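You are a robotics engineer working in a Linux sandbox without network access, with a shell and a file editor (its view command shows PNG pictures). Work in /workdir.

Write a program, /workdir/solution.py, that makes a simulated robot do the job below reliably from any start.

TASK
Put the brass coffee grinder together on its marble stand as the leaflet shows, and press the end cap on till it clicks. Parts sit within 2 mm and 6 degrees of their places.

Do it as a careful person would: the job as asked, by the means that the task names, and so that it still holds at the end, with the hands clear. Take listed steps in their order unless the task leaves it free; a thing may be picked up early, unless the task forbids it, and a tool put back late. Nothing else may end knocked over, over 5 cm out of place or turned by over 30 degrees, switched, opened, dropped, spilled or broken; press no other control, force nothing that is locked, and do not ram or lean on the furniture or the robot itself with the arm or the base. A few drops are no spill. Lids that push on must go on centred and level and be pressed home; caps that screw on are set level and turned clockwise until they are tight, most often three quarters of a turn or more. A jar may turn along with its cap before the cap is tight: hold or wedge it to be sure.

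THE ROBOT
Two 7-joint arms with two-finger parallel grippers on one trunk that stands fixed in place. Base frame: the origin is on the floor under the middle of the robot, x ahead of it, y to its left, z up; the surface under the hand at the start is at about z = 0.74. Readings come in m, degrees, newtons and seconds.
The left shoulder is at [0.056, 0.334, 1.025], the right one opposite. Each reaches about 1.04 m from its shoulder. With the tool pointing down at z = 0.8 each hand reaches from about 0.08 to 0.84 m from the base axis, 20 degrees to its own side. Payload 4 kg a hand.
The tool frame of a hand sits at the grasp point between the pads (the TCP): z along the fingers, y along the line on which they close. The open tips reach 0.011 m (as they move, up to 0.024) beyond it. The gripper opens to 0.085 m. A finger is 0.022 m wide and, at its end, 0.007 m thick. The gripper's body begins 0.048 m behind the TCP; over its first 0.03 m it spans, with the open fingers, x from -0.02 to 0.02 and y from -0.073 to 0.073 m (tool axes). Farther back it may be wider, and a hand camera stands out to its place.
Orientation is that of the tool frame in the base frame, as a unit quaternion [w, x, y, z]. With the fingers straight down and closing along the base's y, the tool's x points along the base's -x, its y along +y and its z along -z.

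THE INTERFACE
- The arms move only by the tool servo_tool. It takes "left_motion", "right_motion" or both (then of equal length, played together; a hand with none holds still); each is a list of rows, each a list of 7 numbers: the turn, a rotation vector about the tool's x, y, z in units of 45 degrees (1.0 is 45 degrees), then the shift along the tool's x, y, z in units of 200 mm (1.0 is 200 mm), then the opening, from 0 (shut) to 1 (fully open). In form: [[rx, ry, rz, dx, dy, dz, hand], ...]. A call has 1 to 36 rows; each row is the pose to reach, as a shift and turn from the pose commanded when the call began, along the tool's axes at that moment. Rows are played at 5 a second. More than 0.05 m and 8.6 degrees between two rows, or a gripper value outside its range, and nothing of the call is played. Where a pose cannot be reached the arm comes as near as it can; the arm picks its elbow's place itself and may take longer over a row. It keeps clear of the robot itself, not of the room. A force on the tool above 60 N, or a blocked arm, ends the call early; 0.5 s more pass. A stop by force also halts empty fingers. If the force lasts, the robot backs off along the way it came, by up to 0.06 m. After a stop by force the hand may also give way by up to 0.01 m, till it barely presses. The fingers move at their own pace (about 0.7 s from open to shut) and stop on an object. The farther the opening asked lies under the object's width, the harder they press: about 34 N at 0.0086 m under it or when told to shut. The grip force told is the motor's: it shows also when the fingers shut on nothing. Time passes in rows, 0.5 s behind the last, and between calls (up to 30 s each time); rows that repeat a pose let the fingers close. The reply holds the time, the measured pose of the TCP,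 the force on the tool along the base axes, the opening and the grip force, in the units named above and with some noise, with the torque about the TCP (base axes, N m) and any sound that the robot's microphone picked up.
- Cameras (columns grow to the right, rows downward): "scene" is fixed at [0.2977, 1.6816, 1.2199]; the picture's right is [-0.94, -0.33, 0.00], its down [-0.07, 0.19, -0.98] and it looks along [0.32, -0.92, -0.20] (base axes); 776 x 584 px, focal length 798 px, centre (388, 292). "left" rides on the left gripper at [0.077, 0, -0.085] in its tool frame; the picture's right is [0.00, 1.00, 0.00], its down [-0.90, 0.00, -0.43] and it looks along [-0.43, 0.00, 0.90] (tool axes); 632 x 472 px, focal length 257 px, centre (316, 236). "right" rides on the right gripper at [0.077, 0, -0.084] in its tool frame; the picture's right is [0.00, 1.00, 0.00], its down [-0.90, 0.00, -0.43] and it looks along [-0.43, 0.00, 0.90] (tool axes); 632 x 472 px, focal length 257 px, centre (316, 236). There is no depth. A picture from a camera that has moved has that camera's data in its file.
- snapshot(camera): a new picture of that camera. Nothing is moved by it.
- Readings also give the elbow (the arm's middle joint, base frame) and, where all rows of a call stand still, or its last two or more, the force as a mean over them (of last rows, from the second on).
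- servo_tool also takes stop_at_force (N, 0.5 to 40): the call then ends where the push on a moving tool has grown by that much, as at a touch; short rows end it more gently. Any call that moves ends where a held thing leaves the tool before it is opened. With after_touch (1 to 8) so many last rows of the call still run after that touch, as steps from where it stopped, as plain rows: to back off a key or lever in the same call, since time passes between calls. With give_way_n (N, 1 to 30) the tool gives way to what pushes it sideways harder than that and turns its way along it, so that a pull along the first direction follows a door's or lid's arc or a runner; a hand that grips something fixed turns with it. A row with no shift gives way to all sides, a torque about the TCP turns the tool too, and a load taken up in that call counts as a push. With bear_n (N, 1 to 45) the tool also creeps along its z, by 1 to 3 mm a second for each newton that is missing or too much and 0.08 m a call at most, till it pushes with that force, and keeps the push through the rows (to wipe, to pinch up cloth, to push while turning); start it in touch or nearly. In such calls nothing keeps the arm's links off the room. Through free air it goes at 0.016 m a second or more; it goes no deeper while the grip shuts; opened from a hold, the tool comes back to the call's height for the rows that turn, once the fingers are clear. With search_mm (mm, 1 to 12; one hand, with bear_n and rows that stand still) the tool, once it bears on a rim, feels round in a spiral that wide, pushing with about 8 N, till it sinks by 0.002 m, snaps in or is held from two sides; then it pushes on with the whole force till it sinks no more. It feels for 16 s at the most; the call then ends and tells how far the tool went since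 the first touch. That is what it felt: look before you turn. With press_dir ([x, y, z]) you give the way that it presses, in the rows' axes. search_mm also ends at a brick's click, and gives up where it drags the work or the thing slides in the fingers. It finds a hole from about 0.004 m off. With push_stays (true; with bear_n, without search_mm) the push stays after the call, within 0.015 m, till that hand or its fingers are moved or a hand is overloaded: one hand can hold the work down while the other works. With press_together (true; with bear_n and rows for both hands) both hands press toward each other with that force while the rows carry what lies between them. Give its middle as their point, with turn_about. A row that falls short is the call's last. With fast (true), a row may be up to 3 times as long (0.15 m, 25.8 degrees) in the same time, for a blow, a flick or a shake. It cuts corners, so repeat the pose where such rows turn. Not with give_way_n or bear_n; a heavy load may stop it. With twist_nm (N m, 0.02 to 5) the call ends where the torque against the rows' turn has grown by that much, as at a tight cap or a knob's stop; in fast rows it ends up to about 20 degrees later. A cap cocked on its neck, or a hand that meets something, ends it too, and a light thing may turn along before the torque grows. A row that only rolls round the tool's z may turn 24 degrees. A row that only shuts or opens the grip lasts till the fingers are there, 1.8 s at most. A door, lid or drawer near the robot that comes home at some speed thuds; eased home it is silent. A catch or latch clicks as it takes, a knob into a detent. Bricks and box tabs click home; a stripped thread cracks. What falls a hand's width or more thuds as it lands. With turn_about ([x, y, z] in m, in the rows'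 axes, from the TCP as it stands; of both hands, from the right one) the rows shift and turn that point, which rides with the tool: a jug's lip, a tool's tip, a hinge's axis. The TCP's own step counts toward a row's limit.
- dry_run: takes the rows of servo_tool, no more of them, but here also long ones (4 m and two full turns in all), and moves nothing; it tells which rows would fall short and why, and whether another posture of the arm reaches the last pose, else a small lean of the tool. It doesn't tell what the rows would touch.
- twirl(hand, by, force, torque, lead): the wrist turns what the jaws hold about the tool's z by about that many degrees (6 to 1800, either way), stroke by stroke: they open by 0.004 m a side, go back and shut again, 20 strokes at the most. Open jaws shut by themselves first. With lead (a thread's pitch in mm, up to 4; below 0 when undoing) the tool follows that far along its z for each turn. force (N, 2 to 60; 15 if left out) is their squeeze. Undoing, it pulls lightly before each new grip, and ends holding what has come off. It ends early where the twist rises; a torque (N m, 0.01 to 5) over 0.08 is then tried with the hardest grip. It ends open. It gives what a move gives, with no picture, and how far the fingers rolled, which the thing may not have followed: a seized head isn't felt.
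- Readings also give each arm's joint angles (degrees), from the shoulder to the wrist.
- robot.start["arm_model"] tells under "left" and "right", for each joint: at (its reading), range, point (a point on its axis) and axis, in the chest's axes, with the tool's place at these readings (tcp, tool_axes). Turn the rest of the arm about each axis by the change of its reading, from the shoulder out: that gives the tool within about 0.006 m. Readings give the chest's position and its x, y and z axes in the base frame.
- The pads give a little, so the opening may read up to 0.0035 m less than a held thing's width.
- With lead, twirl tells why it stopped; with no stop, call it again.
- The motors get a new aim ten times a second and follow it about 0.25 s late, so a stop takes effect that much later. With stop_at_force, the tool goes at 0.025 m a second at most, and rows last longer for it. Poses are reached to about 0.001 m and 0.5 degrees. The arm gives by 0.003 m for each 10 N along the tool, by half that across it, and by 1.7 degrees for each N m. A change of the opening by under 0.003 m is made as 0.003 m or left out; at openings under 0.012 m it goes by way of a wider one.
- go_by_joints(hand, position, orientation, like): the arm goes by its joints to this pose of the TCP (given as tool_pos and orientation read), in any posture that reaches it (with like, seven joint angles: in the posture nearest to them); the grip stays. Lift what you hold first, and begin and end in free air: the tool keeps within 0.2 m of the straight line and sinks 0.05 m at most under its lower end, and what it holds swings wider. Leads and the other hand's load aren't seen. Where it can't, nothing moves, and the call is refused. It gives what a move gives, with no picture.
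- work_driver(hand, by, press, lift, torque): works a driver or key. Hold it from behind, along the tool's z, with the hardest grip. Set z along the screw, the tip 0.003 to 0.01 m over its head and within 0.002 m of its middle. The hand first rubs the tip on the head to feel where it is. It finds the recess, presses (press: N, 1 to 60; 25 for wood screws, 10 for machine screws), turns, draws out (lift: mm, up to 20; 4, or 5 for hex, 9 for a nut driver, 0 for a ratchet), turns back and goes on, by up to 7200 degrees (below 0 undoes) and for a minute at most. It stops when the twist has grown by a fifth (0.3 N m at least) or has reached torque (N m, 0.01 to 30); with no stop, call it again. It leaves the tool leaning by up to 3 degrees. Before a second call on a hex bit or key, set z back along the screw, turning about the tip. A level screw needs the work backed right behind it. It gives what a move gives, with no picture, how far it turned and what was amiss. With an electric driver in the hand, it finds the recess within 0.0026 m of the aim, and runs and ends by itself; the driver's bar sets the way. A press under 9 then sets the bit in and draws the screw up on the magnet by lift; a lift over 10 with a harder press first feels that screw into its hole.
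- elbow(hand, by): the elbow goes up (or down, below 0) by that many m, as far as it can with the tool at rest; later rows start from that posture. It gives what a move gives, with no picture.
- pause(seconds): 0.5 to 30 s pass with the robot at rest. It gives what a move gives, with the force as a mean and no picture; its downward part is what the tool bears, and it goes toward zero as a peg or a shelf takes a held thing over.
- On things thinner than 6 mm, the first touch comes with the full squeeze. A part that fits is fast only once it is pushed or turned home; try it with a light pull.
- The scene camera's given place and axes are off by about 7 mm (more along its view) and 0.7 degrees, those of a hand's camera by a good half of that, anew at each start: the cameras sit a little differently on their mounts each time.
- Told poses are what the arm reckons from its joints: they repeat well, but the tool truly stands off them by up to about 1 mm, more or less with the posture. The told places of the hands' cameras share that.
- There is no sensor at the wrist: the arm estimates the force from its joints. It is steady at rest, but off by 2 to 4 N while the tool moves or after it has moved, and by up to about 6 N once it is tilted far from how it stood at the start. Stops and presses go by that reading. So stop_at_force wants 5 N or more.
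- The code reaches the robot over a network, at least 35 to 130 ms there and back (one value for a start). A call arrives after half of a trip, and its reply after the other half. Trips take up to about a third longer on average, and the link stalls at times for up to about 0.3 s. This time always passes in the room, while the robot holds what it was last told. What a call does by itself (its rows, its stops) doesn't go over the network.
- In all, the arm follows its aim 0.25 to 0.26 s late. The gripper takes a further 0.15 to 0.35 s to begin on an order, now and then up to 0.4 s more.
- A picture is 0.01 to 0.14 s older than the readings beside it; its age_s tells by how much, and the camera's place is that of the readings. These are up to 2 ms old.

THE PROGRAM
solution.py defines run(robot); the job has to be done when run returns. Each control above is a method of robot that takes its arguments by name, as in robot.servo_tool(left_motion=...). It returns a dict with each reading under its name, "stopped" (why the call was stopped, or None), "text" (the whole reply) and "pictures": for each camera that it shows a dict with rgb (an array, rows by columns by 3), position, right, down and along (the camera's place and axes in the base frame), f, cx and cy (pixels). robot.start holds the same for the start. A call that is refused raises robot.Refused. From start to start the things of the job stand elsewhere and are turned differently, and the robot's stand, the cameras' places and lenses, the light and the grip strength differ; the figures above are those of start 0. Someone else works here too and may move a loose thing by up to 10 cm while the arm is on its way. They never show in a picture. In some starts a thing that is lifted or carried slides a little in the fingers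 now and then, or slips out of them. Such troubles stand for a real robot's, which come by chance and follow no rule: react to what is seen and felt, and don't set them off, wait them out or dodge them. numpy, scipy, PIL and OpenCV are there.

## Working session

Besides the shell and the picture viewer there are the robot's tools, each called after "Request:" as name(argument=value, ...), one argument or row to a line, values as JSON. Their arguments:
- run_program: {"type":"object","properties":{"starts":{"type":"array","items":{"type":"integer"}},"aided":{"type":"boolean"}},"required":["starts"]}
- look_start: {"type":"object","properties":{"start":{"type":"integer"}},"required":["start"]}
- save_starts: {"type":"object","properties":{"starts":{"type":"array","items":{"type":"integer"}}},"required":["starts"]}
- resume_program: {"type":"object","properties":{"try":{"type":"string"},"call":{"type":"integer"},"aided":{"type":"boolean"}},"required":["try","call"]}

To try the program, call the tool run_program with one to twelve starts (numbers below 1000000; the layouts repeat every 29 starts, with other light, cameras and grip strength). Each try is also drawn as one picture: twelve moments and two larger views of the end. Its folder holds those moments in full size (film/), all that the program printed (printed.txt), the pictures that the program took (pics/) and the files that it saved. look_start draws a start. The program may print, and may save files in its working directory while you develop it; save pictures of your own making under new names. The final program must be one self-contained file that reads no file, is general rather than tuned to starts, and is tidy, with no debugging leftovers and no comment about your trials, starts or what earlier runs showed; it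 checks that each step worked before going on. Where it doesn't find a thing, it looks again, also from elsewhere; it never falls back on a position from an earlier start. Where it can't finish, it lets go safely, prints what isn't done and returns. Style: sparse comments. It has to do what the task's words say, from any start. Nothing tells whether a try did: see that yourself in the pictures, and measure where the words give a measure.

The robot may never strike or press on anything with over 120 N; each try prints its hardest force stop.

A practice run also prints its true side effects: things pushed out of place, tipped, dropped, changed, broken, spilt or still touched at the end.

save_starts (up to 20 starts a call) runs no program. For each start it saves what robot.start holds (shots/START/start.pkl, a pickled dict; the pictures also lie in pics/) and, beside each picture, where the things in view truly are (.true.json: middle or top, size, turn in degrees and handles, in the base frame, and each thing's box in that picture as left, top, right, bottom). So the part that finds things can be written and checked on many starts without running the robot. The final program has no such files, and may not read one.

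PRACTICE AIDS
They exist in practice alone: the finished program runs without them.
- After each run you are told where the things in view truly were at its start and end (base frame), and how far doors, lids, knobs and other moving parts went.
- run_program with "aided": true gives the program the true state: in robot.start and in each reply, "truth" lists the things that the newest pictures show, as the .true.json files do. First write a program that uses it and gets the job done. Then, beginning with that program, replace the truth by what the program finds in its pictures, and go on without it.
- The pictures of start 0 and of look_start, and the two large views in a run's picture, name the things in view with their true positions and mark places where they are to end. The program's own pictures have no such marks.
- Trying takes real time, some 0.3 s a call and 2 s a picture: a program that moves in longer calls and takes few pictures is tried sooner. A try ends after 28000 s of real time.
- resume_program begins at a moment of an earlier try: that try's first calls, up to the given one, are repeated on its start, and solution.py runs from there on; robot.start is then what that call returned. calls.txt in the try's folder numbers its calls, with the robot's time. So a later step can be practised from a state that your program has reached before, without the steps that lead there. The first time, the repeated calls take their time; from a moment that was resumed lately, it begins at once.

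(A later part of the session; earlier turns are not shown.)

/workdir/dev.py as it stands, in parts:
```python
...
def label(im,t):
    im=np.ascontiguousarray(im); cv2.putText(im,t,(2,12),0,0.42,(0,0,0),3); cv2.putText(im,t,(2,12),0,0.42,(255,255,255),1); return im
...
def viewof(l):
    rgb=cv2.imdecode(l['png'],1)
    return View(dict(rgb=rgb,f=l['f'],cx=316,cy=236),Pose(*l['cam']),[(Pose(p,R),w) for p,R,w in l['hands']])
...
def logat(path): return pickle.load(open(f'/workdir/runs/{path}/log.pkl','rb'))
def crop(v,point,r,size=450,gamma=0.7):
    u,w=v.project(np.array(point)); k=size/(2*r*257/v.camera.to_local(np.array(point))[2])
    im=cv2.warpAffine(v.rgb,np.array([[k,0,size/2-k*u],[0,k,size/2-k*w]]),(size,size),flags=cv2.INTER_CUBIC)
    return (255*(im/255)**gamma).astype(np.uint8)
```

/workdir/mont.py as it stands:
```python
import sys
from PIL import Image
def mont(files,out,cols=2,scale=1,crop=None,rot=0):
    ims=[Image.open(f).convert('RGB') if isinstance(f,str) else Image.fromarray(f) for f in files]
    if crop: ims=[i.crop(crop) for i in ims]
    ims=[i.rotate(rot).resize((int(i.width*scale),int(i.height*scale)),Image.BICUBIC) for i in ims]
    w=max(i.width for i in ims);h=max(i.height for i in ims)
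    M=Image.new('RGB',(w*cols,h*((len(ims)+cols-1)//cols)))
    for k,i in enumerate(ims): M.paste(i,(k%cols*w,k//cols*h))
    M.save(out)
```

Request:
run_program(
  starts=[125,126,127,128,129,130,133,135,138,139,140,141],
  aided=true,
)

```text
start 125: the program ran to its end; ended at 498 s after 520 calls; force stops 0; side effects: none; picture: runs/021_start125/film.png
truly, at the start (base frame, m): marble stand middle [0.487, -0.016, 0.764], turned 94.0 degrees; grinder cup middle [0.673, 0.29, 0.777], turned 171.0 degrees; black bearing middle [0.716, -0.442, 0.76], turned 132.0 degrees; burr spindle middle [0.658, -0.229, 0.827], turned -90.0 degrees; burr ring middle [0.689, 0.187, 0.764], turned 28.0 degrees; grinder barrel middle [0.532, -0.189, 0.783], turned -49.0 degrees; copper bearing middle [0.744, 0.114, 0.76], turned -76.0 degrees; domed lid middle [0.579, -0.45, 0.762], turned -103.0 degrees; red collar middle [0.619, 0.025, 0.756], turned -122.0 degrees; grinder crank middle [0.553, 0.204, 0.766], turned -51.0 degrees; end cap middle [0.707, -0.223, 0.761], turned 21.0 degrees; grinder board middle [0.672, -0.069, 0.753], turned -90.0 degrees
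truly, at the end (base frame, m): marble stand middle [0.53, -0.018, 0.767], turned 94.0 degrees; grinder cup middle [0.53, -0.018, 0.789], turned 122.0 degrees; black bearing middle [0.53, -0.019, 0.816], turned 176.0 degrees; burr ring middle [0.53, -0.019, 0.832], turned 14.0 degrees; grinder barrel middle [0.531, -0.018, 0.869], turned -48.0 degrees; copper bearing middle [0.531, -0.018, 0.902], turned -106.0 degrees; domed lid middle [0.531, -0.018, 0.916], turned -119.0 degrees; red collar middle [0.532, -0.018, 0.931], turned -122.0 degrees; grinder crank middle [0.533, -0.051, 0.948], turned -90.0 degrees; end cap middle [0.532, -0.018, 0.958], turned -10.0 degrees
truly, parts that move: brown mailer left inner wall turns from 90 (shut) to 0 (open) degrees: 0 at the start, 0 to 0 on the way, 0 at the end; brown mailer left lid wing turns from 90 (shut) to 0 (open) degrees: 0 at the start, 0 to 0 on the way, 0 at the end
placed 10 clicked True cpu 57

start 126: the program ran to its end; ended at 466 s after 470 calls; force stops 0; side effects: none; picture: runs/021_start126/film.png
truly, at the start (base frame, m): marble stand middle [0.535, 0.053, 0.767], turned -106.0 degrees; grinder cup middle [0.553, 0.2, 0.777], turned -132.0 degrees; black bearing middle [0.737, -0.069, 0.76], turned -169.0 degrees; burr spindle middle [0.67, -0.085, 0.827], turned -90.0 degrees; burr ring middle [0.763, 0.328, 0.764], turned -93.0 degrees; grinder barrel middle [0.575, -0.099, 0.783], turned 136.0 degrees; copper bearing middle [0.67, 0.203, 0.76], turned -74.0 degrees; domed lid middle [0.561, -0.315, 0.762], turned -56.0 degrees; red collar middle [0.707, 0.468, 0.756], turned 149.0 degrees; grinder crank middle [0.488, 0.349, 0.761], turned 32.0 degrees;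 end cap middle [0.741, -0.198, 0.761], turned 117.0 degrees; grinder board middle [0.685, 0.075, 0.753], turned -90.0 degrees; dried mint box middle [0.77, -0.51, 0.749], turned -5.0 degrees
truly, at the end (base frame, m): marble stand middle [0.535, 0.053, 0.767], turned -106.0 degrees; grinder cup middle [0.536, 0.053, 0.789], turned -133.0 degrees; black bearing middle [0.535, 0.054, 0.816], turned 160.0 degrees; burr ring middle [0.535, 0.054, 0.832], turned -138.0 degrees; grinder barrel middle [0.536, 0.054, 0.869], turned 137.0 degrees; copper bearing middle [0.536, 0.054, 0.902], turned -82.0 degrees; domed lid middle [0.536, 0.054, 0.916], turned -86.0 degrees; red collar middle [0.536, 0.054, 0.931], turned 118.0 degrees; grinder crank middle [0.536, 0.021, 0.948], turned -90.0 degrees; end cap middle [0.536, 0.054, 0.958], turned 162.0 degrees
truly, parts that move: brown mailer left inner wall turns from 90 (shut) to 0 (open) degrees: 0 at the start, 0 to 0 on the way, 0 at the end; brown mailer left wall top turns from 90 (shut) to 0 (open) degrees: 0 at the start, 0 to 0 on the way, 0 at the end; brown mailer left lid wing turns from 90 (shut) to 0 (open) degrees: 0 at the start, 0 to 0 on the way, 0 at the end
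placed 10 clicked True cpu 57

start 127: the program ran to its end; ended at 562 s after 488 calls; force stops 0; side effects: none; picture: runs/021_start127/film.png
truly, at the start (base frame, m): marble stand middle [0.511, 0.086, 0.766], turned -121.0 degrees; grinder cup middle [0.483, 0.223, 0.765], turned 60.0 degrees; black bearing middle [0.723, -0.318, 0.76], turned 91.0 degrees; burr spindle middle [0.67, -0.085, 0.827], turned -90.0 degrees; burr ring middle [0.644, 0.314, 0.764], turned 73.0 degrees; grinder barrel middle [0.525, -0.108, 0.783], turned -139.0 degrees; copper bearing middle [0.692, 0.205, 0.76], turned -166.0 degrees; domed lid middle [0.573, -0.287, 0.762], turned -96.0 degrees; red collar middle [0.545, 0.445, 0.756], turned -16.0 degrees; grinder crank middle [0.739, 0.369, 0.766], turned 111.0 degrees; end cap middle [0.638, -0.034, 0.761], turned -86.0 degrees; grinder board middle [0.685, 0.075, 0.753], turned -90.0 degrees
truly, at the end (base frame, m): marble stand middle [0.539, 0.087, 0.767], turned -117.0 degrees; grinder cup middle [0.539, 0.088, 0.789], turned 59.0 degrees; black bearing middle [0.539, 0.087, 0.816], turned -44.0 degrees; burr ring middle [0.539, 0.087, 0.832], turned 58.0 degrees; grinder barrel middle [0.54, 0.086, 0.869], turned -154.0 degrees; copper bearing middle [0.54, 0.087, 0.902], turned 180.0 degrees; domed lid middle [0.541, 0.087, 0.916], turned -67.0 degrees; red collar middle [0.54, 0.087, 0.931], turned -7.0 degrees; grinder crank middle [0.541, 0.054, 0.948], turned -90.0 degrees; end cap middle [0.541, 0.087, 0.958], turned -100.0 degrees
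truly, parts that move: brown mailer left inner wall turns from 90 (shut) to 0 (open) degrees: 0 at the start, 0 to 0 on the way, 0 at the end; brown mailer left wall top turns from 90 (shut) to 0 (open) degrees: 0 at the start, 0 to 0 on the way, 0 at the end; brown mailer left lid wing turns from 90 (shut) to 0 (open) degrees: 0 at the start, 0 to 0 on the way, 0 at the end
Trying again: the crank slipped out of the fingers
placed 10 clicked True cpu 63

start 128: the program ran to its end; ended at 600 s after 529 calls; force stops 0; side effects: none; picture: runs/021_start128/film.png
truly, at the start (base frame, m): marble stand middle [0.549, 0.03, 0.767], turned -142.0 degrees; grinder cup middle [0.526, 0.221, 0.777], turned 70.0 degrees; black bearing middle [0.751, -0.121, 0.76], turned 7.0 degrees; burr spindle middle [0.67, -0.135, 0.827], turned -90.0 degrees; burr ring middle [0.754, 0.244, 0.764], turned -141.0 degrees; grinder barrel middle [0.471, -0.277, 0.762], turned -91.0 degrees; copper bearing middle [0.748, 0.109, 0.76], turned -17.0 degrees; domed lid middle [0.612, -0.29, 0.762], turned 149.0 degrees; red collar middle [0.522, 0.346, 0.756], turned -16.0 degrees; grinder crank middle [0.677, 0.375, 0.766], turned 171.0 degrees; end cap middle [0.662, -0.178, 0.761], turned -88.0 degrees
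truly, at the end (base frame, m): marble stand middle [0.549, 0.03, 0.767], turned -143.0 degrees; grinder cup middle [0.55, 0.031, 0.789], turned 78.0 degrees; black bearing middle [0.549, 0.031, 0.816], turned 42.0 degrees; burr ring middle [0.549, 0.03, 0.832], turned 43.0 degrees; grinder barrel middle [0.549, 0.031, 0.869], turned -165.0 degrees; copper bearing middle [0.55, 0.031, 0.902], turned -46.0 degrees; domed lid middle [0.549, 0.031, 0.916], turned 119.0 degrees; red collar middle [0.549, 0.031, 0.931], turned -7.0 degrees; grinder crank middle [0.55, -0.002, 0.948], turned -90.0 degrees; end cap middle [0.549, 0.031, 0.958], turned -88.0 degrees
truly, parts that move: brown mailer left inner wall turns from 90 (shut) to 0 (open) degrees: 0 at the start, 0 to 0 on the way, 0 at the end; brown mailer left wall top turns from 90 (shut) to 0 (open) degrees: 0 at the start, 0 to 0 on the way, 0 at the end; brown mailer left lid wing turns from 90 (shut) to 0 (open) degrees: 0 at the start, 0 to 0 on the way, 0 at the end; brown mailer tuck flap turns from 90 (shut) to 0 (open) degrees: -0 at the start, -0 to -0 on the way, -0 at the end
Trying again: the cup slipped out of the fingers
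Trying again: the black bearing slipped out of the fingers
Trying again: the fingers did not close on the crank
placed 10 clicked True cpu 72

start 129: the program ran to its end; ended at 585 s after 526 calls; force stops 0; side effects: none; picture: runs/021_start129/film.png
truly, at the start (base frame, m): marble stand middle [0.675, -0.075, 0.767], turned -90.0 degrees; grinder cup middle [0.78, 0.319, 0.777], turned 121.0 degrees; black bearing middle [0.78, -0.378, 0.76], turned 54.0 degrees; burr spindle middle [0.72, -0.235, 0.827], turned -90.0 degrees; burr ring middle [0.73, 0.143, 0.764], turned -108.0 degrees; grinder barrel middle [0.604, -0.199, 0.783], turned -13.0 degrees; copper bearing middle [0.766, 0.068, 0.76], turned 47.0 degrees; domed lid middle [0.63, -0.489, 0.762], turned 114.0 degrees; red collar middle [0.492, 0.149, 0.744], turned 101.0 degrees; grinder crank middle [0.552, -0.003, 0.762], turned -122.0 degrees; end cap middle [0.775, -0.226, 0.761], turned 54.0 degrees
truly, at the end (base frame, m): marble stand middle [0.675, -0.075, 0.767], turned -90.0 degrees; grinder cup middle [0.675, -0.075, 0.789], turned 90.0 degrees; black bearing middle [0.675, -0.076, 0.816], turned 85.0 degrees; burr ring middle [0.675, -0.075, 0.832], turned -123.0 degrees; grinder barrel middle [0.675, -0.076, 0.869], turned 11.0 degrees; copper bearing middle [0.675, -0.076, 0.902], turned 32.0 degrees; domed lid middle [0.675, -0.076, 0.916], turned 151.0 degrees; red collar middle [0.675, -0.076, 0.931], turned 130.0 degrees; grinder crank middle [0.675, -0.108, 0.948], turned -90.0 degrees; end cap middle [0.675, -0.075, 0.958], turned 70.0 degrees
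truly, parts that move: brown mailer left lid wing turns from 90 (shut) to 0 (open) degrees: 0 at the start, 0 to 0 on the way, 0 at the end; brown mailer left inner wall turns from 90 (shut) to 0 (open) degrees: 0 at the start, 0 to 0 on the way, 0 at the end
Trying again: the barrel slipped out of the fingers
placed 10 clicked True cpu 60

start 130: the program ran to its end; ended at 491 s after 479 calls; force stops 0; side effects: none; picture: runs/021_start130/film.png
truly, at the start (base frame, m): marble stand middle [0.496, 0.012, 0.764], turned 56.0 degrees; grinder cup middle [0.551, 0.251, 0.777], turned 50.0 degrees; black bearing middle [0.735, -0.211, 0.76], turned 26.0 degrees; burr spindle middle [0.67, -0.185, 0.827], turned -90.0 degrees; burr ring middle [0.769, 0.106, 0.764], turned -135.0 degrees; grinder barrel middle [0.525, -0.159, 0.783], turned 26.0 degrees; copper bearing middle [0.639, 0.149, 0.76], turned 44.0 degrees; domed lid middle [0.569, -0.432, 0.762], turned -149.0 degrees; red collar middle [0.707, 0.307, 0.756], turned 28.0 degrees; grinder crank middle [0.576, 0.374, 0.766], turned 12.0 degrees; end cap middle [0.645, -0.401, 0.761], turned 67.0 degrees; grinder board middle [0.685, -0.025, 0.753], turned -90.0 degrees
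truly, at the end (base frame, m): marble stand middle [0.537, 0.014, 0.767], turned 52.0 degrees; grinder cup middle [0.538, 0.015, 0.789], turned 49.0 degrees; black bearing middle [0.537, 0.015, 0.816], turned 71.0 degrees; burr ring middle [0.537, 0.016, 0.832], turned -165.0 degrees; grinder barrel middle [0.537, 0.016, 0.869], turned 27.0 degrees; copper bearing middle [0.537, 0.015, 0.902], turned 59.0 degrees; domed lid middle [0.537, 0.016, 0.916], turned -164.0 degrees; red collar middle [0.537, 0.016, 0.931], turned -8.0 degrees; grinder crank middle [0.537, -0.017, 0.948], turned -89.0 degrees; end cap middle [0.537, 0.016, 0.958], turned 67.0 degrees
truly, parts that move: brown mailer left inner wall turns from 90 (shut) to 0 (open) degrees: 0 at the start, 0 to 0 on the way, 0 at the end; brown mailer left lid wing turns from 90 (shut) to 0 (open) degrees: 0 at the start, 0 to 0 on the way, 0 at the end
placed 10 clicked True cpu 58

start 133: the program ran to its end; ended at 551 s after 313 calls; force stops 0; side effects: none; picture: runs/021_start133/film.png
truly, at the start (base frame, m): marble stand middle [0.54, -0.025, 0.763], turned -26.0 degrees; grinder cup middle [0.713, 0.335, 0.777], turned -64.0 degrees; black bearing middle [0.794, -0.173, 0.76], turned -156.0 degrees; burr spindle middle [0.72, -0.135, 0.827], turned -90.0 degrees; burr ring middle [0.688, 0.258, 0.764], turned -179.0 degrees; grinder barrel middle [0.544, -0.202, 0.776], turned 87.0 degrees; copper bearing middle [0.789, 0.234, 0.76], turned -34.0 degrees; domed lid middle [0.637, -0.388, 0.762], turned -166.0 degrees; red collar middle [0.519, 0.094, 0.744], turned -49.0 degrees; grinder crank middle [0.545, 0.208, 0.762], turned 147.0 degrees; end cap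 middle [0.698, -0.273, 0.761], turned 115.0 degrees; grinder board middle [0.735, 0.025, 0.753], turned -90.0 degrees
truly, at the end (base frame, m): marble stand middle [0.587, -0.028, 0.767], turned -25.0 degrees; grinder cup middle [0.587, -0.028, 0.789], turned -95.0 degrees; black bearing middle [0.587, -0.027, 0.816], turned -107.0 degrees; burr spindle middle [0.609, -0.126, 0.76], turned 68.0 degrees; burr ring middle [0.688, 0.258, 0.764], turned -179.0 degrees; grinder barrel middle [0.544, -0.202, 0.776], turned 87.0 degrees; copper bearing middle [0.789, 0.234, 0.76], turned -34.0 degrees; domed lid middle [0.637, -0.388, 0.762], turned -166.0 degrees; red collar middle [0.519, 0.094, 0.744], turned -49.0 degrees; grinder crank middle [0.545, 0.208, 0.762], turned 147.0 degrees; end cap middle [0.698, -0.273, 0.761], turned 115.0 degrees; grinder board middle [0.735, 0.025, 0.753], turned -90.0 degrees; grinder leaflet middle [1.046, 0.025, 0.873], turned -88.0 degrees
truly, parts that move: brown mailer left lid wing turns from 90 (shut) to 0 (open) degrees: 0 at the start, 0 to 0 on the way, 0 at the end
Trying again: the spindle slipped out of the fingers
Looking from elsewhere: the right arm cannot reach there
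Trying again: the spindle is nowhere to be seen
Looking from elsewhere: the right arm cannot reach there
Trying again: the spindle is nowhere to be seen
Looking from elsewhere: the right arm cannot reach there
Trying again: the spindle is nowhere to be seen
Looking from elsewhere: the right arm cannot reach there
Trying again: the spindle is nowhere to be seen
Looking from elsewhere: the right arm cannot reach there
Trying again: the spindle is nowhere to be seen
KeyboardInterrupt
placed 2 clicked False cpu 142

start 135: the program ran to its end; ended at 578 s after 546 calls; force stops 0; side effects: none; picture: runs/021_start135/film.png
truly, at the start (base frame, m): marble stand middle [0.484, -0.105, 0.763], turned 108.0 degrees; grinder cup middle [0.65, 0.27, 0.777], turned -149.0 degrees; black bearing middle [0.653, -0.421, 0.76], turned 11.0 degrees; burr spindle middle [0.67, -0.285, 0.827], turned -90.0 degrees; burr ring middle [0.651, -0.02, 0.764], turned 43.0 degrees; grinder barrel middle [0.604, -0.582, 0.762], turned 180.0 degrees; copper bearing middle [0.646, 0.071, 0.76], turned 77.0 degrees; domed lid middle [0.611, -0.23, 0.762], turned -6.0 degrees; red collar middle [0.668, 0.178, 0.756], turned 170.0 degrees; grinder crank middle [0.521, 0.084, 0.766], turned -73.0 degrees; end cap middle [0.748, -0.345, 0.761], turned -8.0 degrees; grinder board middle [0.685, -0.125, 0.753], turned -90.0 degrees
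truly, at the end (base frame, m): marble stand middle [0.452, -0.104, 0.755], turned 109.0 degrees; grinder cup middle [0.453, -0.103, 0.777], turned -180.0 degrees; black bearing middle [0.453, -0.104, 0.804], turned 62.0 degrees; burr ring middle [0.454, -0.105, 0.82], turned 73.0 degrees; grinder barrel middle [0.454, -0.105, 0.857], turned -29.0 degrees; copper bearing middle [0.454, -0.104, 0.89], turned 61.0 degrees; domed lid middle [0.455, -0.104, 0.904], turned -6.0 degrees; red collar middle [0.455, -0.104, 0.919], turned 157.0 degrees; grinder crank middle [0.454, -0.136, 0.936], turned -90.0 degrees; end cap middle [0.455, -0.103, 0.946], turned -23.0 degrees
truly, parts that move: brown mailer left lid wing turns from 90 (shut) to 0 (open) degrees: 0 at the start, 0 to 0 on the way, 0 at the end; brown mailer left inner wall turns from 90 (shut) to 0 (open) degrees: 0 at the start, 0 to 0 on the way, 0 at the end; brown mailer left back ear turns from 90 (shut) to 0 (open) degrees: 0 at the start, 0 to 0 on the way, 0 at the end; brown mailer left wall top turns from 90 (shut) to 0 (open) degrees: 0 at the start, 0 to 0 on the way, 0 at the end
Trying again: the black bearing slipped out of the fingers
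Trying again: the burr ring slipped out of the fingers
Looking from elsewhere: the right arm cannot reach there
placed 10 clicked True cpu 67

start 138: the program ran to its end; ended at 557 s after 515 calls; force stops 0; side effects: none; picture: runs/021_start138/film.png
truly, at the start (base frame, m): marble stand middle [0.499, 0.129, 0.764], turned 49.0 degrees; grinder cup middle [0.558, 0.446, 0.777], turned 139.0 degrees; black bearing middle [0.73, -0.277, 0.76], turned -145.0 degrees; burr spindle middle [0.67, -0.085, 0.827], turned -90.0 degrees; burr ring middle [0.681, 0.269, 0.764], turned -162.0 degrees; grinder barrel middle [0.524, -0.083, 0.783], turned -11.0 degrees; copper bearing middle [0.739, 0.177, 0.76], turned -10.0 degrees; domed lid middle [0.572, -0.18, 0.762], turned 47.0 degrees; red collar middle [0.447, 0.337, 0.744], turned 28.0 degrees; grinder crank middle [0.685, 0.407, 0.766], turned -5.0 degrees; end cap middle [0.638, -0.234, 0.761], turned 179.0 degrees; grinder board middle [0.685, 0.075, 0.753], turned -90.0 degrees
truly, at the end (base frame, m): marble stand middle [0.54, 0.131, 0.767], turned 43.0 degrees; grinder cup middle [0.54, 0.131, 0.789], turned 138.0 degrees; black bearing middle [0.54, 0.13, 0.816], turned 93.0 degrees; burr ring middle [0.54, 0.131, 0.832], turned 168.0 degrees; grinder barrel middle [0.541, 0.13, 0.869], turned 4.0 degrees; copper bearing middle [0.541, 0.13, 0.902], turned -42.0 degrees; domed lid middle [0.542, 0.13, 0.916], turned 2.0 degrees; red collar middle [0.541, 0.131, 0.931], turned 59.0 degrees; grinder crank middle [0.541, 0.098, 0.948], turned -90.0 degrees; end cap middle [0.541, 0.131, 0.958], turned 165.0 degrees
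truly, parts that move: brown mailer left inner wall turns from 90 (shut) to 0 (open) degrees: 0 at the start, 0 to 0 on the way, 0 at the end; brown mailer left wall top turns from 90 (shut) to 0 (open) degrees: 0 at the start, 0 to 0 on the way, 0 at the end; brown mailer left lid wing turns from 90 (shut) to 0 (open) degrees: 0 at the start, 0 to 0 on the way, 0 at the end; brown mailer left back ear turns from 90 (shut) to 0 (open) degrees: 0 at the start, 0 to 0 on the way, 0 at the end
placed 10 clicked True cpu 63

start 139: the program ran to its end; ended at 462 s after 446 calls; force stops 0; side effects: none; picture: runs/021_start139/film.png
truly, at the start (base frame, m): marble stand middle [0.56, -0.018, 0.767], turned -69.0 degrees; grinder cup middle [0.529, 0.409, 0.777], turned 155.0 degrees; black bearing middle [0.741, -0.07, 0.76], turned 29.0 degrees; burr spindle middle [0.67, -0.085, 0.827], turned -90.0 degrees; burr ring middle [0.768, 0.259, 0.764], turned -172.0 degrees; grinder barrel middle [0.58, -0.135, 0.783], turned -90.0 degrees; copper bearing middle [0.689, 0.167, 0.76], turned 114.0 degrees; domed lid middle [0.57, -0.308, 0.762], turned -16.0 degrees; red collar middle [0.591, 0.157, 0.756], turned 139.0 degrees; grinder crank middle [0.49, 0.218, 0.754], turned 98.0 degrees; end cap middle [0.687, -0.275, 0.761], turned 125.0 degrees; grinder board middle [0.685, 0.075, 0.753], turned -90.0 degrees
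truly, at the end (base frame, m): marble stand middle [0.56, -0.018, 0.767], turned -69.0 degrees; grinder cup middle [0.56, -0.019, 0.789], turned 137.0 degrees; black bearing middle [0.56, -0.018, 0.816], turned -5.0 degrees; burr ring middle [0.56, -0.019, 0.832], turned 141.0 degrees; grinder barrel middle [0.56, -0.019, 0.869], turned -106.0 degrees; copper bearing middle [0.56, -0.019, 0.902], turned 104.0 degrees; domed lid middle [0.56, -0.019, 0.916], turned 15.0 degrees; red collar middle [0.56, -0.019, 0.931], turned 154.0 degrees; grinder crank middle [0.56, -0.051, 0.947], turned -91.0 degrees; end cap middle [0.56, -0.019, 0.958], turned 155.0 degrees
truly, parts that move: brown mailer left inner wall turns from 90 (shut) to 0 (open) degrees: 0 at the start, 0 to 0 on the way, 0 at the end; brown mailer left wall top turns from 90 (shut) to 0 (open) degrees: 0 at the start, 0 to 0 on the way, 0 at the end; brown mailer left lid wing turns from 90 (shut) to 0 (open) degrees: 0 at the start, 0 to 0 on the way, 0 at the end
placed 10 clicked True cpu 54

start 140: the program ran to its end; ended at 535 s after 484 calls; force stops 0; side effects: none; picture: runs/021_start140/film.png
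truly, at the start (base frame, m): marble stand middle [0.541, 0.049, 0.763], turned -44.0 degrees; grinder cup middle [0.693, 0.377, 0.777], turned 125.0 degrees; black bearing middle [0.775, -0.236, 0.76], turned 118.0 degrees; burr spindle middle [0.72, -0.135, 0.827], turned -90.0 degrees; burr ring middle [0.749, 0.102, 0.764], turned 159.0 degrees; grinder barrel middle [0.508, -0.271, 0.762], turned -95.0 degrees; copper bearing middle [0.804, 0.266, 0.76], turned 52.0 degrees; domed lid middle [0.669, -0.202, 0.762], turned -42.0 degrees; red collar middle [0.578, 0.343, 0.756], turned 46.0 degrees; grinder crank middle [0.808, 0.356, 0.766], turned -12.0 degrees; end cap middle [0.733, -0.363, 0.761], turned -29.0 degrees
truly, at the end (base frame, m): marble stand middle [0.5, 0.058, 0.755], turned -42.0 degrees; grinder cup middle [0.501, 0.058, 0.777], turned 79.0 degrees; black bearing middle [0.501, 0.058, 0.804], turned 179.0 degrees; burr ring middle [0.501, 0.058, 0.82], turned 129.0 degrees; grinder barrel middle [0.501, 0.058, 0.857], turned 120.0 degrees; copper bearing middle [0.502, 0.058, 0.89], turned -8.0 degrees; domed lid middle [0.501, 0.058, 0.904], turned -71.0 degrees; red collar middle [0.502, 0.058, 0.919], turned 40.0 degrees; grinder crank middle [0.5, 0.026, 0.936], turned -91.0 degrees; end cap middle [0.501, 0.059, 0.946], turned -28.0 degrees
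truly, parts that move: brown mailer left inner wall turns from 90 (shut) to 0 (open) degrees: 0 at the start, 0 to 0 on the way, 0 at the end
placed 10 clicked True cpu 73

start 141: the program ran to its end; ended at 523 s after 520 calls; force stops 0; side effects: none; picture: runs/021_start141/film.png
truly, at the start (base frame, m): marble stand middle [0.681, -0.022, 0.767], turned 25.0 degrees; grinder cup middle [0.774, 0.351, 0.777], turned -18.0 degrees; black bearing middle [0.757, -0.285, 0.76], turned -110.0 degrees; burr spindle middle [0.72, -0.135, 0.827], turned -90.0 degrees; burr ring middle [0.784, 0.151, 0.764], turned 66.0 degrees; grinder barrel middle [0.512, -0.282, 0.763], turned 90.0 degrees; copper bearing middle [0.783, 0.266, 0.76], turned -16.0 degrees; domed lid middle [0.572, -0.362, 0.762], turned -137.0 degrees; red collar middle [0.591, 0.089, 0.756], turned 44.0 degrees; grinder crank middle [0.551, 0.139, 0.754], turned -88.0 degrees; end cap middle [0.783, -0.203, 0.761], turned -83.0 degrees; grinder board middle [0.735, 0.025, 0.753], turned -90.0 degrees
truly, at the end (base frame, m): marble stand middle [0.681, -0.022, 0.767], turned 25.0 degrees; grinder cup middle [0.682, -0.022, 0.789], turned -47.0 degrees; black bearing middle [0.681, -0.022, 0.816], turned -94.0 degrees; burr ring middle [0.682, -0.023, 0.832], turned 51.0 degrees; grinder barrel middle [0.682, -0.023, 0.869], turned 16.0 degrees; copper bearing middle [0.682, -0.023, 0.902], turned -30.0 degrees; domed lid middle [0.682, -0.022, 0.916], turned -136.0 degrees; red collar middle [0.682, -0.022, 0.931], turned 60.0 degrees; grinder crank middle [0.681, -0.055, 0.948], turned -91.0 degrees; end cap middle [0.682, -0.022, 0.958], turned -83.0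 degrees
truly, parts that move: brown mailer left lid wing turns from 90 (shut) to 0 (open) degrees: 0 at the start, 0 to 0 on the way, 0 at the end
placed 10 clicked True cpu 68
```

```bash
cd /workdir; python summ.py '021_*'; awk '/===== spindle/,0' runs/021_start133/notes.txt | cut -c1-330 | head -20
```

```text
start125 |cup drag L30 a3>0 |blac R30 a3>3 |spin R60 a2>9 P17/39.4N >-1 |burr L45 a3>1 |barr R60 a3>1 |copp L30 a4>3 |lid R0 a5>0 |red L30 a2>1 |cran L30 a2>1 yaw-90 yaw-90 |end R0 e1 e2 e3 a3>1 P7/19.6N >-1 yaw-90
start126 |cup L30 a2>1 |blac L45 a2>2 |spin L60 a3>10 P16/37.8N >-0 |burr L45 a3>0 |barr L60 a3>1 |copp L30 a4>2 |lid R0 a4>0 |red L30 a3>1 |cran L0 !ref a2>1 yaw-90 yaw-90 |end R0 a3>1 P10/25.4N >-1 yaw-90
start127 |cup drag L30 a2>2 |blac R30 !ref a2>3 |spin R60 a3>7 P11/23.1N >-0 TRUE(1,-3,0,t2) |burr L45 a2>0 |barr R60 a2>1 |copp L30 a4>2 |lid R0 a4>1 |red L30 a2>0 |cran L0 !slip L0 a3>0 yaw-90 yaw-90 |end R0 a3>0 P7/16.4N >-1 yaw-90
start128 |cup L30 !slip L30 a2>-0 |blac R30 !slip R0 a2>2 |spin R60 a3>9 P17/37.6N >-1 |burr L45 a2>0 |barr R90 a3>2 P10/24.6N >-1 |copp L30 a4>2 |lid R0 a4>-0 |red L30 a2>1 |cran L0 !grasp L15 L15 a2>-0 yaw-90 yaw-90 |end R0 a2>0 P5/13.7N >-1 yaw-90
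start129 |cup L30 a2>1 |blac R30 a3>1 |spin R60 a3>8 P19/37.5N >0 |burr L45 a2>0 |barr R60 !slip R60 a2>-0 |copp L45 a6>2 |lid R15 a5>0 |red L30 a2>2 |cran L30 a3>2 yaw-90 yaw-90 |end R15 a2>-0 P10/23.2N >-1 yaw-90
start130 |cup drag drag L30 a2>1 |blac R30 a2>1 |spin R60 a2>8 P14/34.3N >-1 |burr L45 a2>0 |barr R60 a2>1 |copp L30 a4>2 |lid R0 a4>-0 |red L30 a3>0 |cran L15 a3>0 yaw-89 yaw-89 |end R0 a2>0 P8/21.3N >-1 yaw-89
start133 |cup drag L30 a3>0 |blac R30 a3>2 |spin R60 !slip !the right arm cannot reach there !unseen !the right arm cannot reach there !unseen !the right arm cannot reach there !unseen !the right arm cannot reach there !unseen !the right arm cannot reach there !unseen
start135 |cup drag drag L30 a3>1 |blac R30 !slip R0 a2>3 |spin R60 a2>8 P12/37.4N >-1 |burr L45 !slip !the right arm cannot reach there R45 a2>1 |barr R45 a3>0 |copp L30 a6>3 |lid R0 a4>0 |red L30 a3>0 |cran L30 a3>-0 yaw-90 yaw-90 |end R0 a2>0 P5/15.5N >-2 TRUE(3,1,0,t1) yaw-90
start138 |cup drag L30 a2>1 |blac R0 a3>2 |spin R60 a3>8 P16/30.5N >-0 |burr L45 L45 a3>1 |barr L60 a2>1 |copp L30 a6>3 |lid R15 a5>1 |red L30 a3>-0 |cran L15 a2>-1 yaw-90 yaw-90 |end R15 a3>2 P9/19.9N >-0 yaw-90
start139 |cup L30 a2>2 |blac L45 a2>2 |spin L60 a3>7 P13/29.4N >-0 |burr L45 a2>1 |barr R60 a2>1 |copp L30 a5>3 |lid R0 a5>0 |red L30 a2>1 |cran L0 a3>0 yaw-90 yaw-90 |end R0 a2>0 P6/15.2N >-1 yaw-91
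start140 |cup drag drag L15 a2>1 |blac R30 a2>3 |spin R60 a2>10 P14/25.9N >-0 |burr L45 a2>-0 |barr R75 a3>1 |copp L30 a4>2 |lid R0 a4>1 |red L30 a3>0 |cran L30 *L120 L15 a2>0 yaw-91 yaw-91 |end R0 a3>0 P8/20.3N >-2 yaw-91
start141 |cup L30 a2>10 P6/N >-0 |blac R30 a2>2 |spin R60 a3>8 P20/34.7N >-2 |burr L45 a2>0 |barr R75 a3>1 |copp L30 a5>2 |lid R15 a4>-0 |red L30 a2>1 |cran L30 L30 L15 a3>0 yaw-91 yaw-91 |end R15 a3>1 P8/16.2N >-1 yaw-91
[110 177s] ===== spindle
[110 177s] POSE spindle tilt 0 true 0 [-0.3  0.8 -1. ]
[110 177s] plan spindle right True 60 [-20.  71. -25.  47. -36.  78. -68.]
[114 184s] confirm spindle 0.92 [0.7 2.  0. ] 0
[119 190s] hold 0.62 [-0.3 -0.1 -0.2] [-0.1 -0.1 -0.1]
[121 194s]   reply go_by_joints stopped (right hand): the held thing left the tool; the commanded pose is now the measured one []
[122 196s] TROUBLE the spindle slipped out of the fingers
[127 204s] search spindle [(0.18, [577, -235, 761]), (0.49, [609, -125, 762]), (0.49, [609, -125, 762]), (0.34, [629, -130, 764]), (0.16, [664, -45, 760])]
[141 225s] search spindle [(0.37, [776, -508, 751]), (0.32, [575, 53, 763]), (0.25, [710, 512, 749]), (0.17, [430, 483, 749]), (0.28, [843, -581, 749]), (0.25, [712, 508, 749]), (0.27, [846, -542, 749]), (0.21, [715, 508, 749])]
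[155 250s] search spindle [(0.36, [776, -510, 751]), (0.3, [567, 38, 791]), (0.29, [781, -575, 751]), (0.17, [611, 538, 752]), (0.3, [847, -540, 748]), (0.18, [611, 537, 751]), (0.25, [940, -84, 751]), (0.25, [710, 512, 752])]
[161 266s] TROUBLE the right arm cannot reach there
[161 266s] search spindle [(0.36, [776, -510, 751]), (0.3, [561, 34, 791]), (0.29, [781, -575, 751]), (0.34, [575, 47, 761]), (0.3, [847, -540, 748]), (0.24, [629, 545, 748]), (0.26, [681, 540, 755]), (0.25, [940, -84, 751])]
[161 266s] TROUBLE the spindle is nowhere to be seen
[165 276s] search spindle [(0.3, [577, -158, 761]), (0.47, [610, -124, 761]), (0.25, [636, -135, 762]), (0.15, [664, -44, 761])]
[179 296s] search spindle [(0.39, [777, -513, 750]), (0.18, [399, 389, 749]), (0.27, [708, 509, 751]), (0.29, [785, -578, 750]), (0.25, [711, 512, 751]), (0.28, [846, -542, 749]), (0.25, [711, 512, 751])]
[193 322s] search spindle [(0.38, [776, -513, 750]), (0.34, [618, 20, 790]), (0.32, [842, -582, 749]), (0.17, [612, 537, 751]), (0.29, [955, -97, 747]), (0.19, [650, 616, 749]), (0.24, [711, 512, 751])]
[199 337s] TROUBLE the right arm cannot reach there
[199 337s] search spindle [(0.38, [776, -513, 750]), (0.3, [560, 34, 791]), (0.32, [842, -582, 749]), (0.27, [676, 540, 754]), (0.29, [955, -97, 747]), (0.27, [676, 540, 755]), (0.31, [732, -386, 748])]
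[199 337s] TROUBLE the spindle is nowhere to be seen
[203 347s] search spindle [(0.22, [576, -235, 760]), (0.47, [610, -125, 762]), (0.3, [642, -133, 762]), (0.15, [664, -44, 762])]
```

```bash
cd /workdir && cat src/b_view.py | sed -n 1,142p
```

```text
# Pictures and outline fitting

class View:
    """A picture with its camera's pose and whatever of the hands hides things in it."""

    def __init__(self, picture, camera, hands=()):
        self.rgb = np.ascontiguousarray(picture["rgb"][..., :3])
        self.f = picture["f"]
        self.centre = np.array([picture["cx"], picture["cy"]]) - 0.5
        self.camera, self.hands = camera, list(hands)
        self.smooth = cv2.GaussianBlur(self.rgb.astype(np.float32), (0, 0), 0.6)
        self.fields, self.painted = {0: self.edge_field()}, {}

    def shifted(self, shift):
        """The view with its camera, and the hand that bears it, moved."""
        view = copy.copy(self)
        view.camera = self.camera + shift
        view.hands = [(tool + shift * self.rides_on(tool), width) for tool, width in self.hands]
        view.__dict__.pop("hand_range", None)
        return view

    def rides_on(self, tool):
        return np.linalg.norm(tool.to_local(self.camera.p) - MOUNT.p) < 0.03

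    def edge_field(self):
        """Edge direction as a doubled angle, of length one on a clear edge."""
        mix = np.array([[0.35, 0.4, 0.25], [1.2, -1.2, 0], [0.4, 0.6, -1.0]], np.float32)
        level = cv2.GaussianBlur(self.smooth, (0, 0), 4) + 12
        gx = cv2.Scharr(self.smooth, -1, 1, 0, scale=1 / 32) / level @ mix.T
        gy = cv2.Scharr(self.smooth, -1, 0, 1, scale=1 / 32) / level @ mix.T
        xx, yy, xy = (gx * gx).sum(2), (gy * gy).sum(2), (gx * gy).sum(2)
        nearby = cv2.GaussianBlur(cv2.dilate(xx + yy, np.ones((3, 3))), (0, 0), 1.0)
        return np.dstack([xx - yy, 2 * xy]) / (nearby + 0.04 ** 2)[..., None]

    def field(self, blur):
        if blur not in self.fields:
            self.fields[blur] = cv2.GaussianBlur(self.fields[0], (0, 0), blur)
        return self.fields[blur]

    def pixel_rays(self):
        rows, columns = np.indices(self.rgb.shape[:2])
        return self.rays(np.dstack([columns, rows]))

    def hand_range(self):
        """For each pixel, how far away a hand blocks the view."""
        ranges = np.full(self.rgb.shape[:2], 9.0, np.float32)
        for tool, width in self.hands:
            eye, (centres, halves) = tool.to_local(self.camera.p), hand_boxes(width)
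            own = self.rides_on(tool)
            for centre, half in list(zip(centres, halves + (0.3 if own else 0.7) * MM))[:12 if own else None]:
                corners = tool.to_world(centre + half * CORNERS)
                if self.camera.to_local(corners)[:, 2].max() > 0:
                    uv = np.clip(self.project(corners), 0, 1000).astype(int)
                    window = np.s_[uv[:, 1].min():uv[:, 1].max() + 2, uv[:, 0].min():uv[:, 0].max() + 2]
                    enter, leave = box_span(eye, self.pixel_rays[window] @ tool.R, centre, half)
                    ranges[window] = np.minimum(ranges[window], np.where((enter < leave) & (leave > 0), enter, 9))
        return ranges

    def paints(self):
        """How much each pixel looks like each material, taking the table as the neutral colour."""
        r, g, b = np.moveaxis(np.log(self.smooth + 6), 2, 0)
        colour = np.dstack([r - g, g - b, (r + g + b) / 3])
        ground = self.on_level(self.project(self.camera.p + self.pixel_rays[::6, ::6]), TABLE)
        table = (np.abs(ground[..., :2] - [0.62, 0]) < [0.27, 0.6]).all(-1) & (self.hand_range[::6, ::6] > 1)
        colour -= np.median(colour[::6, ::6][table | (table.sum() < 50)], 0)
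        red, yellow, light = np.moveaxis(colour, 2, 0)
        vivid, hue = ramp(np.hypot(red, yellow), 0.15, 0.4), np.degrees(np.arctan2(yellow, red))

        def hued(middle, spread):
            return vivid * np.exp(-(wrap(hue - middle) / spread) ** 4)

        warm, grey = hued(40, 75), ramp(-red - yellow, -0.05, 0.35) * ramp(-red - yellow, 0.9, 0.6)
        dark = ramp(-light, -0.3, 1.5) * (1 - warm)
        return {"gold": hued(85, 32), "copper": hued(30, 24), "red": hued(-12, 22), "dark": dark,
                "blue": hued(-115, 40) * ramp(-red - yellow, 0.5, 0.8), "vivid": vivid * (1 - hued(-125, 30)),
                "light": light, "grey": grey, "white": grey * ramp(light, -0.9, -0.3)}

    def paint(self, mix):
        """A mix of paints and a weight that is zero on the hands, premultiplied."""
        key = tuple(mix.items())
        if key not in self.painted:
            free = (self.hand_range > 1).astype(np.float32)
            mixed = sum(share * self.paints[name] for name, share in key)
            self.painted[key] = np.dstack([mixed * free, free]).astype(np.float32)
        return self.painted[key]

    def project(self, points):
        d = self.camera.to_local(points)
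        return d[..., :2] / np.maximum(d[..., 2:], 1e-3) * self.f + self.centre

    def rays(self, uv):
        d = (np.asarray(uv, float) - self.centre) / self.f
        return unit(np.concatenate([d, np.ones_like(d[..., :1])], -1) @ self.camera.R.T)

    def on_level(self, uv, z):
        d = self.rays(uv)
        return self.camera.p + d * ((z - self.camera.p[2]) / np.minimum(d[..., 2:], -1e-3))

    def frames(self, uv, margin=3):
        return ((uv > margin) & (uv < np.array(self.rgb.shape[1::-1]) - margin)).all(-1)

    def edge_strength(self, uv, normals, blur=0):
        e = sample(self.field(blur), uv)
        nx, ny = normals[..., 0], normals[..., 1]
        return e[..., 0] * (nx * nx - ny * ny) + e[..., 1] * (2 * nx * ny)

    def nearest_edges(self, uv, normals, reach):
        """For each point, the offset along its normal to a like edge, and that edge's strength."""
        steps = np.arange(-reach - 0.5, reach + 0.75, 0.5)
        s = self.edge_strength(uv[:, None] + steps[:, None] * normals[:, None], normals[:, None])
        mid = s[:, 1:-1]
        peaks = np.where((mid >= s[:, :-2]) & (mid >= s[:, 2:]), mid, 0)
        k = (peaks * np.exp(-(steps[1:-1] / reach) ** 2)).argmax(1)
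        i = np.arange(len(uv))
        before, after = s[i, k], s[i, k + 2]
        vertex = 0.25 * (before - after) / np.minimum(before + after - 2 * mid[i, k], -1e-6)
        return steps[k + 1] + np.clip(vertex, -0.25, 0.25), np.clip(peaks[i, k], 0, 1)


def sample(image, uv):
    grid = np.ascontiguousarray(uv.reshape(len(uv) if uv.ndim > 2 else 1, -1, 2), np.float32)
    return cv2.remap(image, grid, None, cv2.INTER_LINEAR).reshape(uv.shape[:-1] + image.shape[2:])


def normals_of(uv, uv_ahead):
    return unit(uv_ahead - uv)[..., ::-1] * [1, -1]


def robust_step(J, offsets, weights, scale, pull):
    """One least-squares step in units of the prior's spread; pull is the way back to the prior."""
    step = np.zeros(J.shape[1])
    for k in (2.0, 1.4, 1.0):
        w = weights / (1 + ((offsets - J @ step) / (k * scale)) ** 2)
        w = w / (4 * scale) ** 2
        H = (J.T * w) @ J + np.eye(len(step))
        step = np.linalg.solve(H, (J.T * w) @ offsets + pull)
    return step
```

```bash
cd /workdir && cat > t32.py <<'P'
from dev import *
L=logat('021_start133')
for l in L:
    if 120<l['n']<165: print(l['n'],l['arm'],l['tag'],l['cam'][0],l['truth'].get('burr spindle'))
P
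python t32.py | cut -c1-330 | head -24
cat > t33.py <<'P'
from dev import *
L=[l for l in logat('021_start133') if 120<l['n']<165]
ims=[label(crop(viewof(l),[0.609,-0.126,0.76],0.11,380),str(l['n'])) for l in L if 'burr spindle' in l['truth']][:8]
cv2.imwrite('pics/m.png',np.vstack([np.hstack(ims[:4]),np.hstack(ims[4:8])])[...,::-1])
P
python t33.py
```

```text
125 right ['fetch', 'locate', 'overview'] [ 0.63 -0.28  1.08] {'name': 'burr spindle', 'centre': [0.609, -0.126, 0.76], 'size': [0.026, 0.026, 0.148], 'yaw': 68.0, 'tilt': 95, 'foot_top_z': [0.735, 0.784]}
127 right ['fetch', 'locate', 'overview'] [ 0.63 -0.16  1.08] {'name': 'burr spindle', 'centre': [0.609, -0.126, 0.76], 'size': [0.026, 0.026, 0.148], 'yaw': 68.0, 'tilt': 95, 'foot_top_z': [0.735, 0.784]}
129 left ['fetch', 'locate', 'overview'] [0.58 0.58 1.08] {'name': 'burr spindle', 'centre': [0.609, -0.126, 0.76], 'size': [0.026, 0.026, 0.148], 'yaw': 68.0, 'tilt': 95, 'foot_top_z': [0.735, 0.784]}
131 left ['fetch', 'locate', 'overview'] [0.58 0.4  1.08] {'name': 'burr spindle', 'centre': [0.609, -0.126, 0.76], 'size': [0.026, 0.026, 0.148], 'yaw': 68.0, 'tilt': 95, 'foot_top_z': [0.735, 0.784]}
133 left ['fetch', 'locate', 'overview'] [0.58 0.22 1.08] {'name': 'burr spindle', 'centre': [0.609, -0.126, 0.76], 'size': [0.026, 0.026, 0.148], 'yaw': 68.0, 'tilt': 95, 'foot_top_z': [0.735, 0.784]}
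135 right ['fetch', 'locate', 'overview'] [ 0.58 -0.61  1.08] {'name': 'burr spindle', 'centre': [0.609, -0.126, 0.76], 'size': [0.026, 0.026, 0.148], 'yaw': 68.0, 'tilt': 95, 'foot_top_z': [0.735, 0.784]}
137 right ['fetch', 'locate', 'overview'] [ 0.58 -0.44  1.08] {'name': 'burr spindle', 'centre': [0.609, -0.126, 0.76], 'size': [0.026, 0.026, 0.148], 'yaw': 68.0, 'tilt': 95, 'foot_top_z': [0.735, 0.784]}
139 right ['fetch', 'locate', 'overview'] [ 0.58 -0.27  1.08] {'name': 'burr spindle', 'centre': [0.609, -0.126, 0.76], 'size': [0.026, 0.026, 0.148], 'yaw': 68.0, 'tilt': 95, 'foot_top_z': [0.735, 0.784]}
141 right ['fetch', 'locate', 'overview'] [ 0.58 -0.1   1.08] {'name': 'burr spindle', 'centre': [0.609, -0.126, 0.76], 'size': [0.026, 0.026, 0.148], 'yaw': 68.0, 'tilt': 95, 'foot_top_z': [0.735, 0.784]}
143 left ['fetch', 'locate', 'overview'] [0.44 0.62 1.08] {'name': 'burr spindle', 'centre': [0.609, -0.126, 0.76], 'size': [0.026, 0.026, 0.148], 'yaw': 68.0, 'tilt': 95, 'foot_top_z': [0.735, 0.784]}
145 left ['fetch', 'locate', 'overview'] [0.44 0.44 1.08] {'name': 'burr spindle', 'centre': [0.609, -0.126, 0.76], 'size': [0.026, 0.026, 0.148], 'yaw': 68.0, 'tilt': 95, 'foot_top_z': [0.735, 0.784]}
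147 left ['fetch', 'locate', 'overview'] [0.44 0.26 1.08] {'name': 'burr spindle', 'centre': [0.609, -0.126, 0.76], 'size': [0.026, 0.026, 0.148], 'yaw': 68.0, 'tilt': 95, 'foot_top_z': [0.735, 0.784]}
149 right ['fetch', 'locate', 'overview'] [ 0.44 -0.66  1.08] {'name': 'burr spindle', 'centre': [0.609, -0.126, 0.76], 'size': [0.026, 0.026, 0.148], 'yaw': 68.0, 'tilt': 95, 'foot_top_z': [0.735, 0.784]}
151 right ['fetch', 'locate', 'overview'] [ 0.44 -0.48  1.08] {'name': 'burr spindle', 'centre': [0.609, -0.126, 0.76], 'size': [0.026, 0.026, 0.148], 'yaw': 68.0, 'tilt': 95, 'foot_top_z': [0.735, 0.784]}
153 right ['fetch', 'locate', 'overview'] [ 0.44 -0.31  1.08] {'name': 'burr spindle', 'centre': [0.609, -0.126, 0.76], 'size': [0.026, 0.026, 0.148], 'yaw': 68.0, 'tilt': 95, 'foot_top_z': [0.735, 0.784]}
155 right ['fetch', 'locate', 'overview'] [ 0.44 -0.14  1.08] {'name': 'burr spindle', 'centre': [0.609, -0.126, 0.76], 'size': [0.026, 0.026, 0.148], 'yaw': 68.0, 'tilt': 95, 'foot_top_z': [0.735, 0.784]}
157 left ['fetch', 'locate', 'overview'] [0.66 0.66 1.07] {'name': 'burr spindle', 'centre': [0.609, -0.126, 0.76], 'size': [0.026, 0.026, 0.148], 'yaw': 68.0, 'tilt': 95, 'foot_top_z': [0.735, 0.784]}
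159 left ['fetch', 'locate', 'overview'] [0.66 0.48 1.08] {'name': 'burr spindle', 'centre': [0.609, -0.126, 0.76], 'size': [0.026, 0.026, 0.148], 'yaw': 68.0, 'tilt': 95, 'foot_top_z': [0.735, 0.784]}
161 left ['fetch', 'locate', 'overview'] [0.66 0.3  1.08] {'name': 'burr spindle', 'centre': [0.609, -0.126, 0.76], 'size': [0.026, 0.026, 0.148], 'yaw': 68.0, 'tilt': 95, 'foot_top_z': [0.735, 0.784]}
163 right ['fetch', 'locate', 'overview'] [ 0.64 -0.28  1.08] {'name': 'burr spindle', 'centre': [0.609, -0.126, 0.76], 'size': [0.026, 0.026, 0.148], 'yaw': 68.0, 'tilt': 95, 'foot_top_z': [0.735, 0.784]}
```

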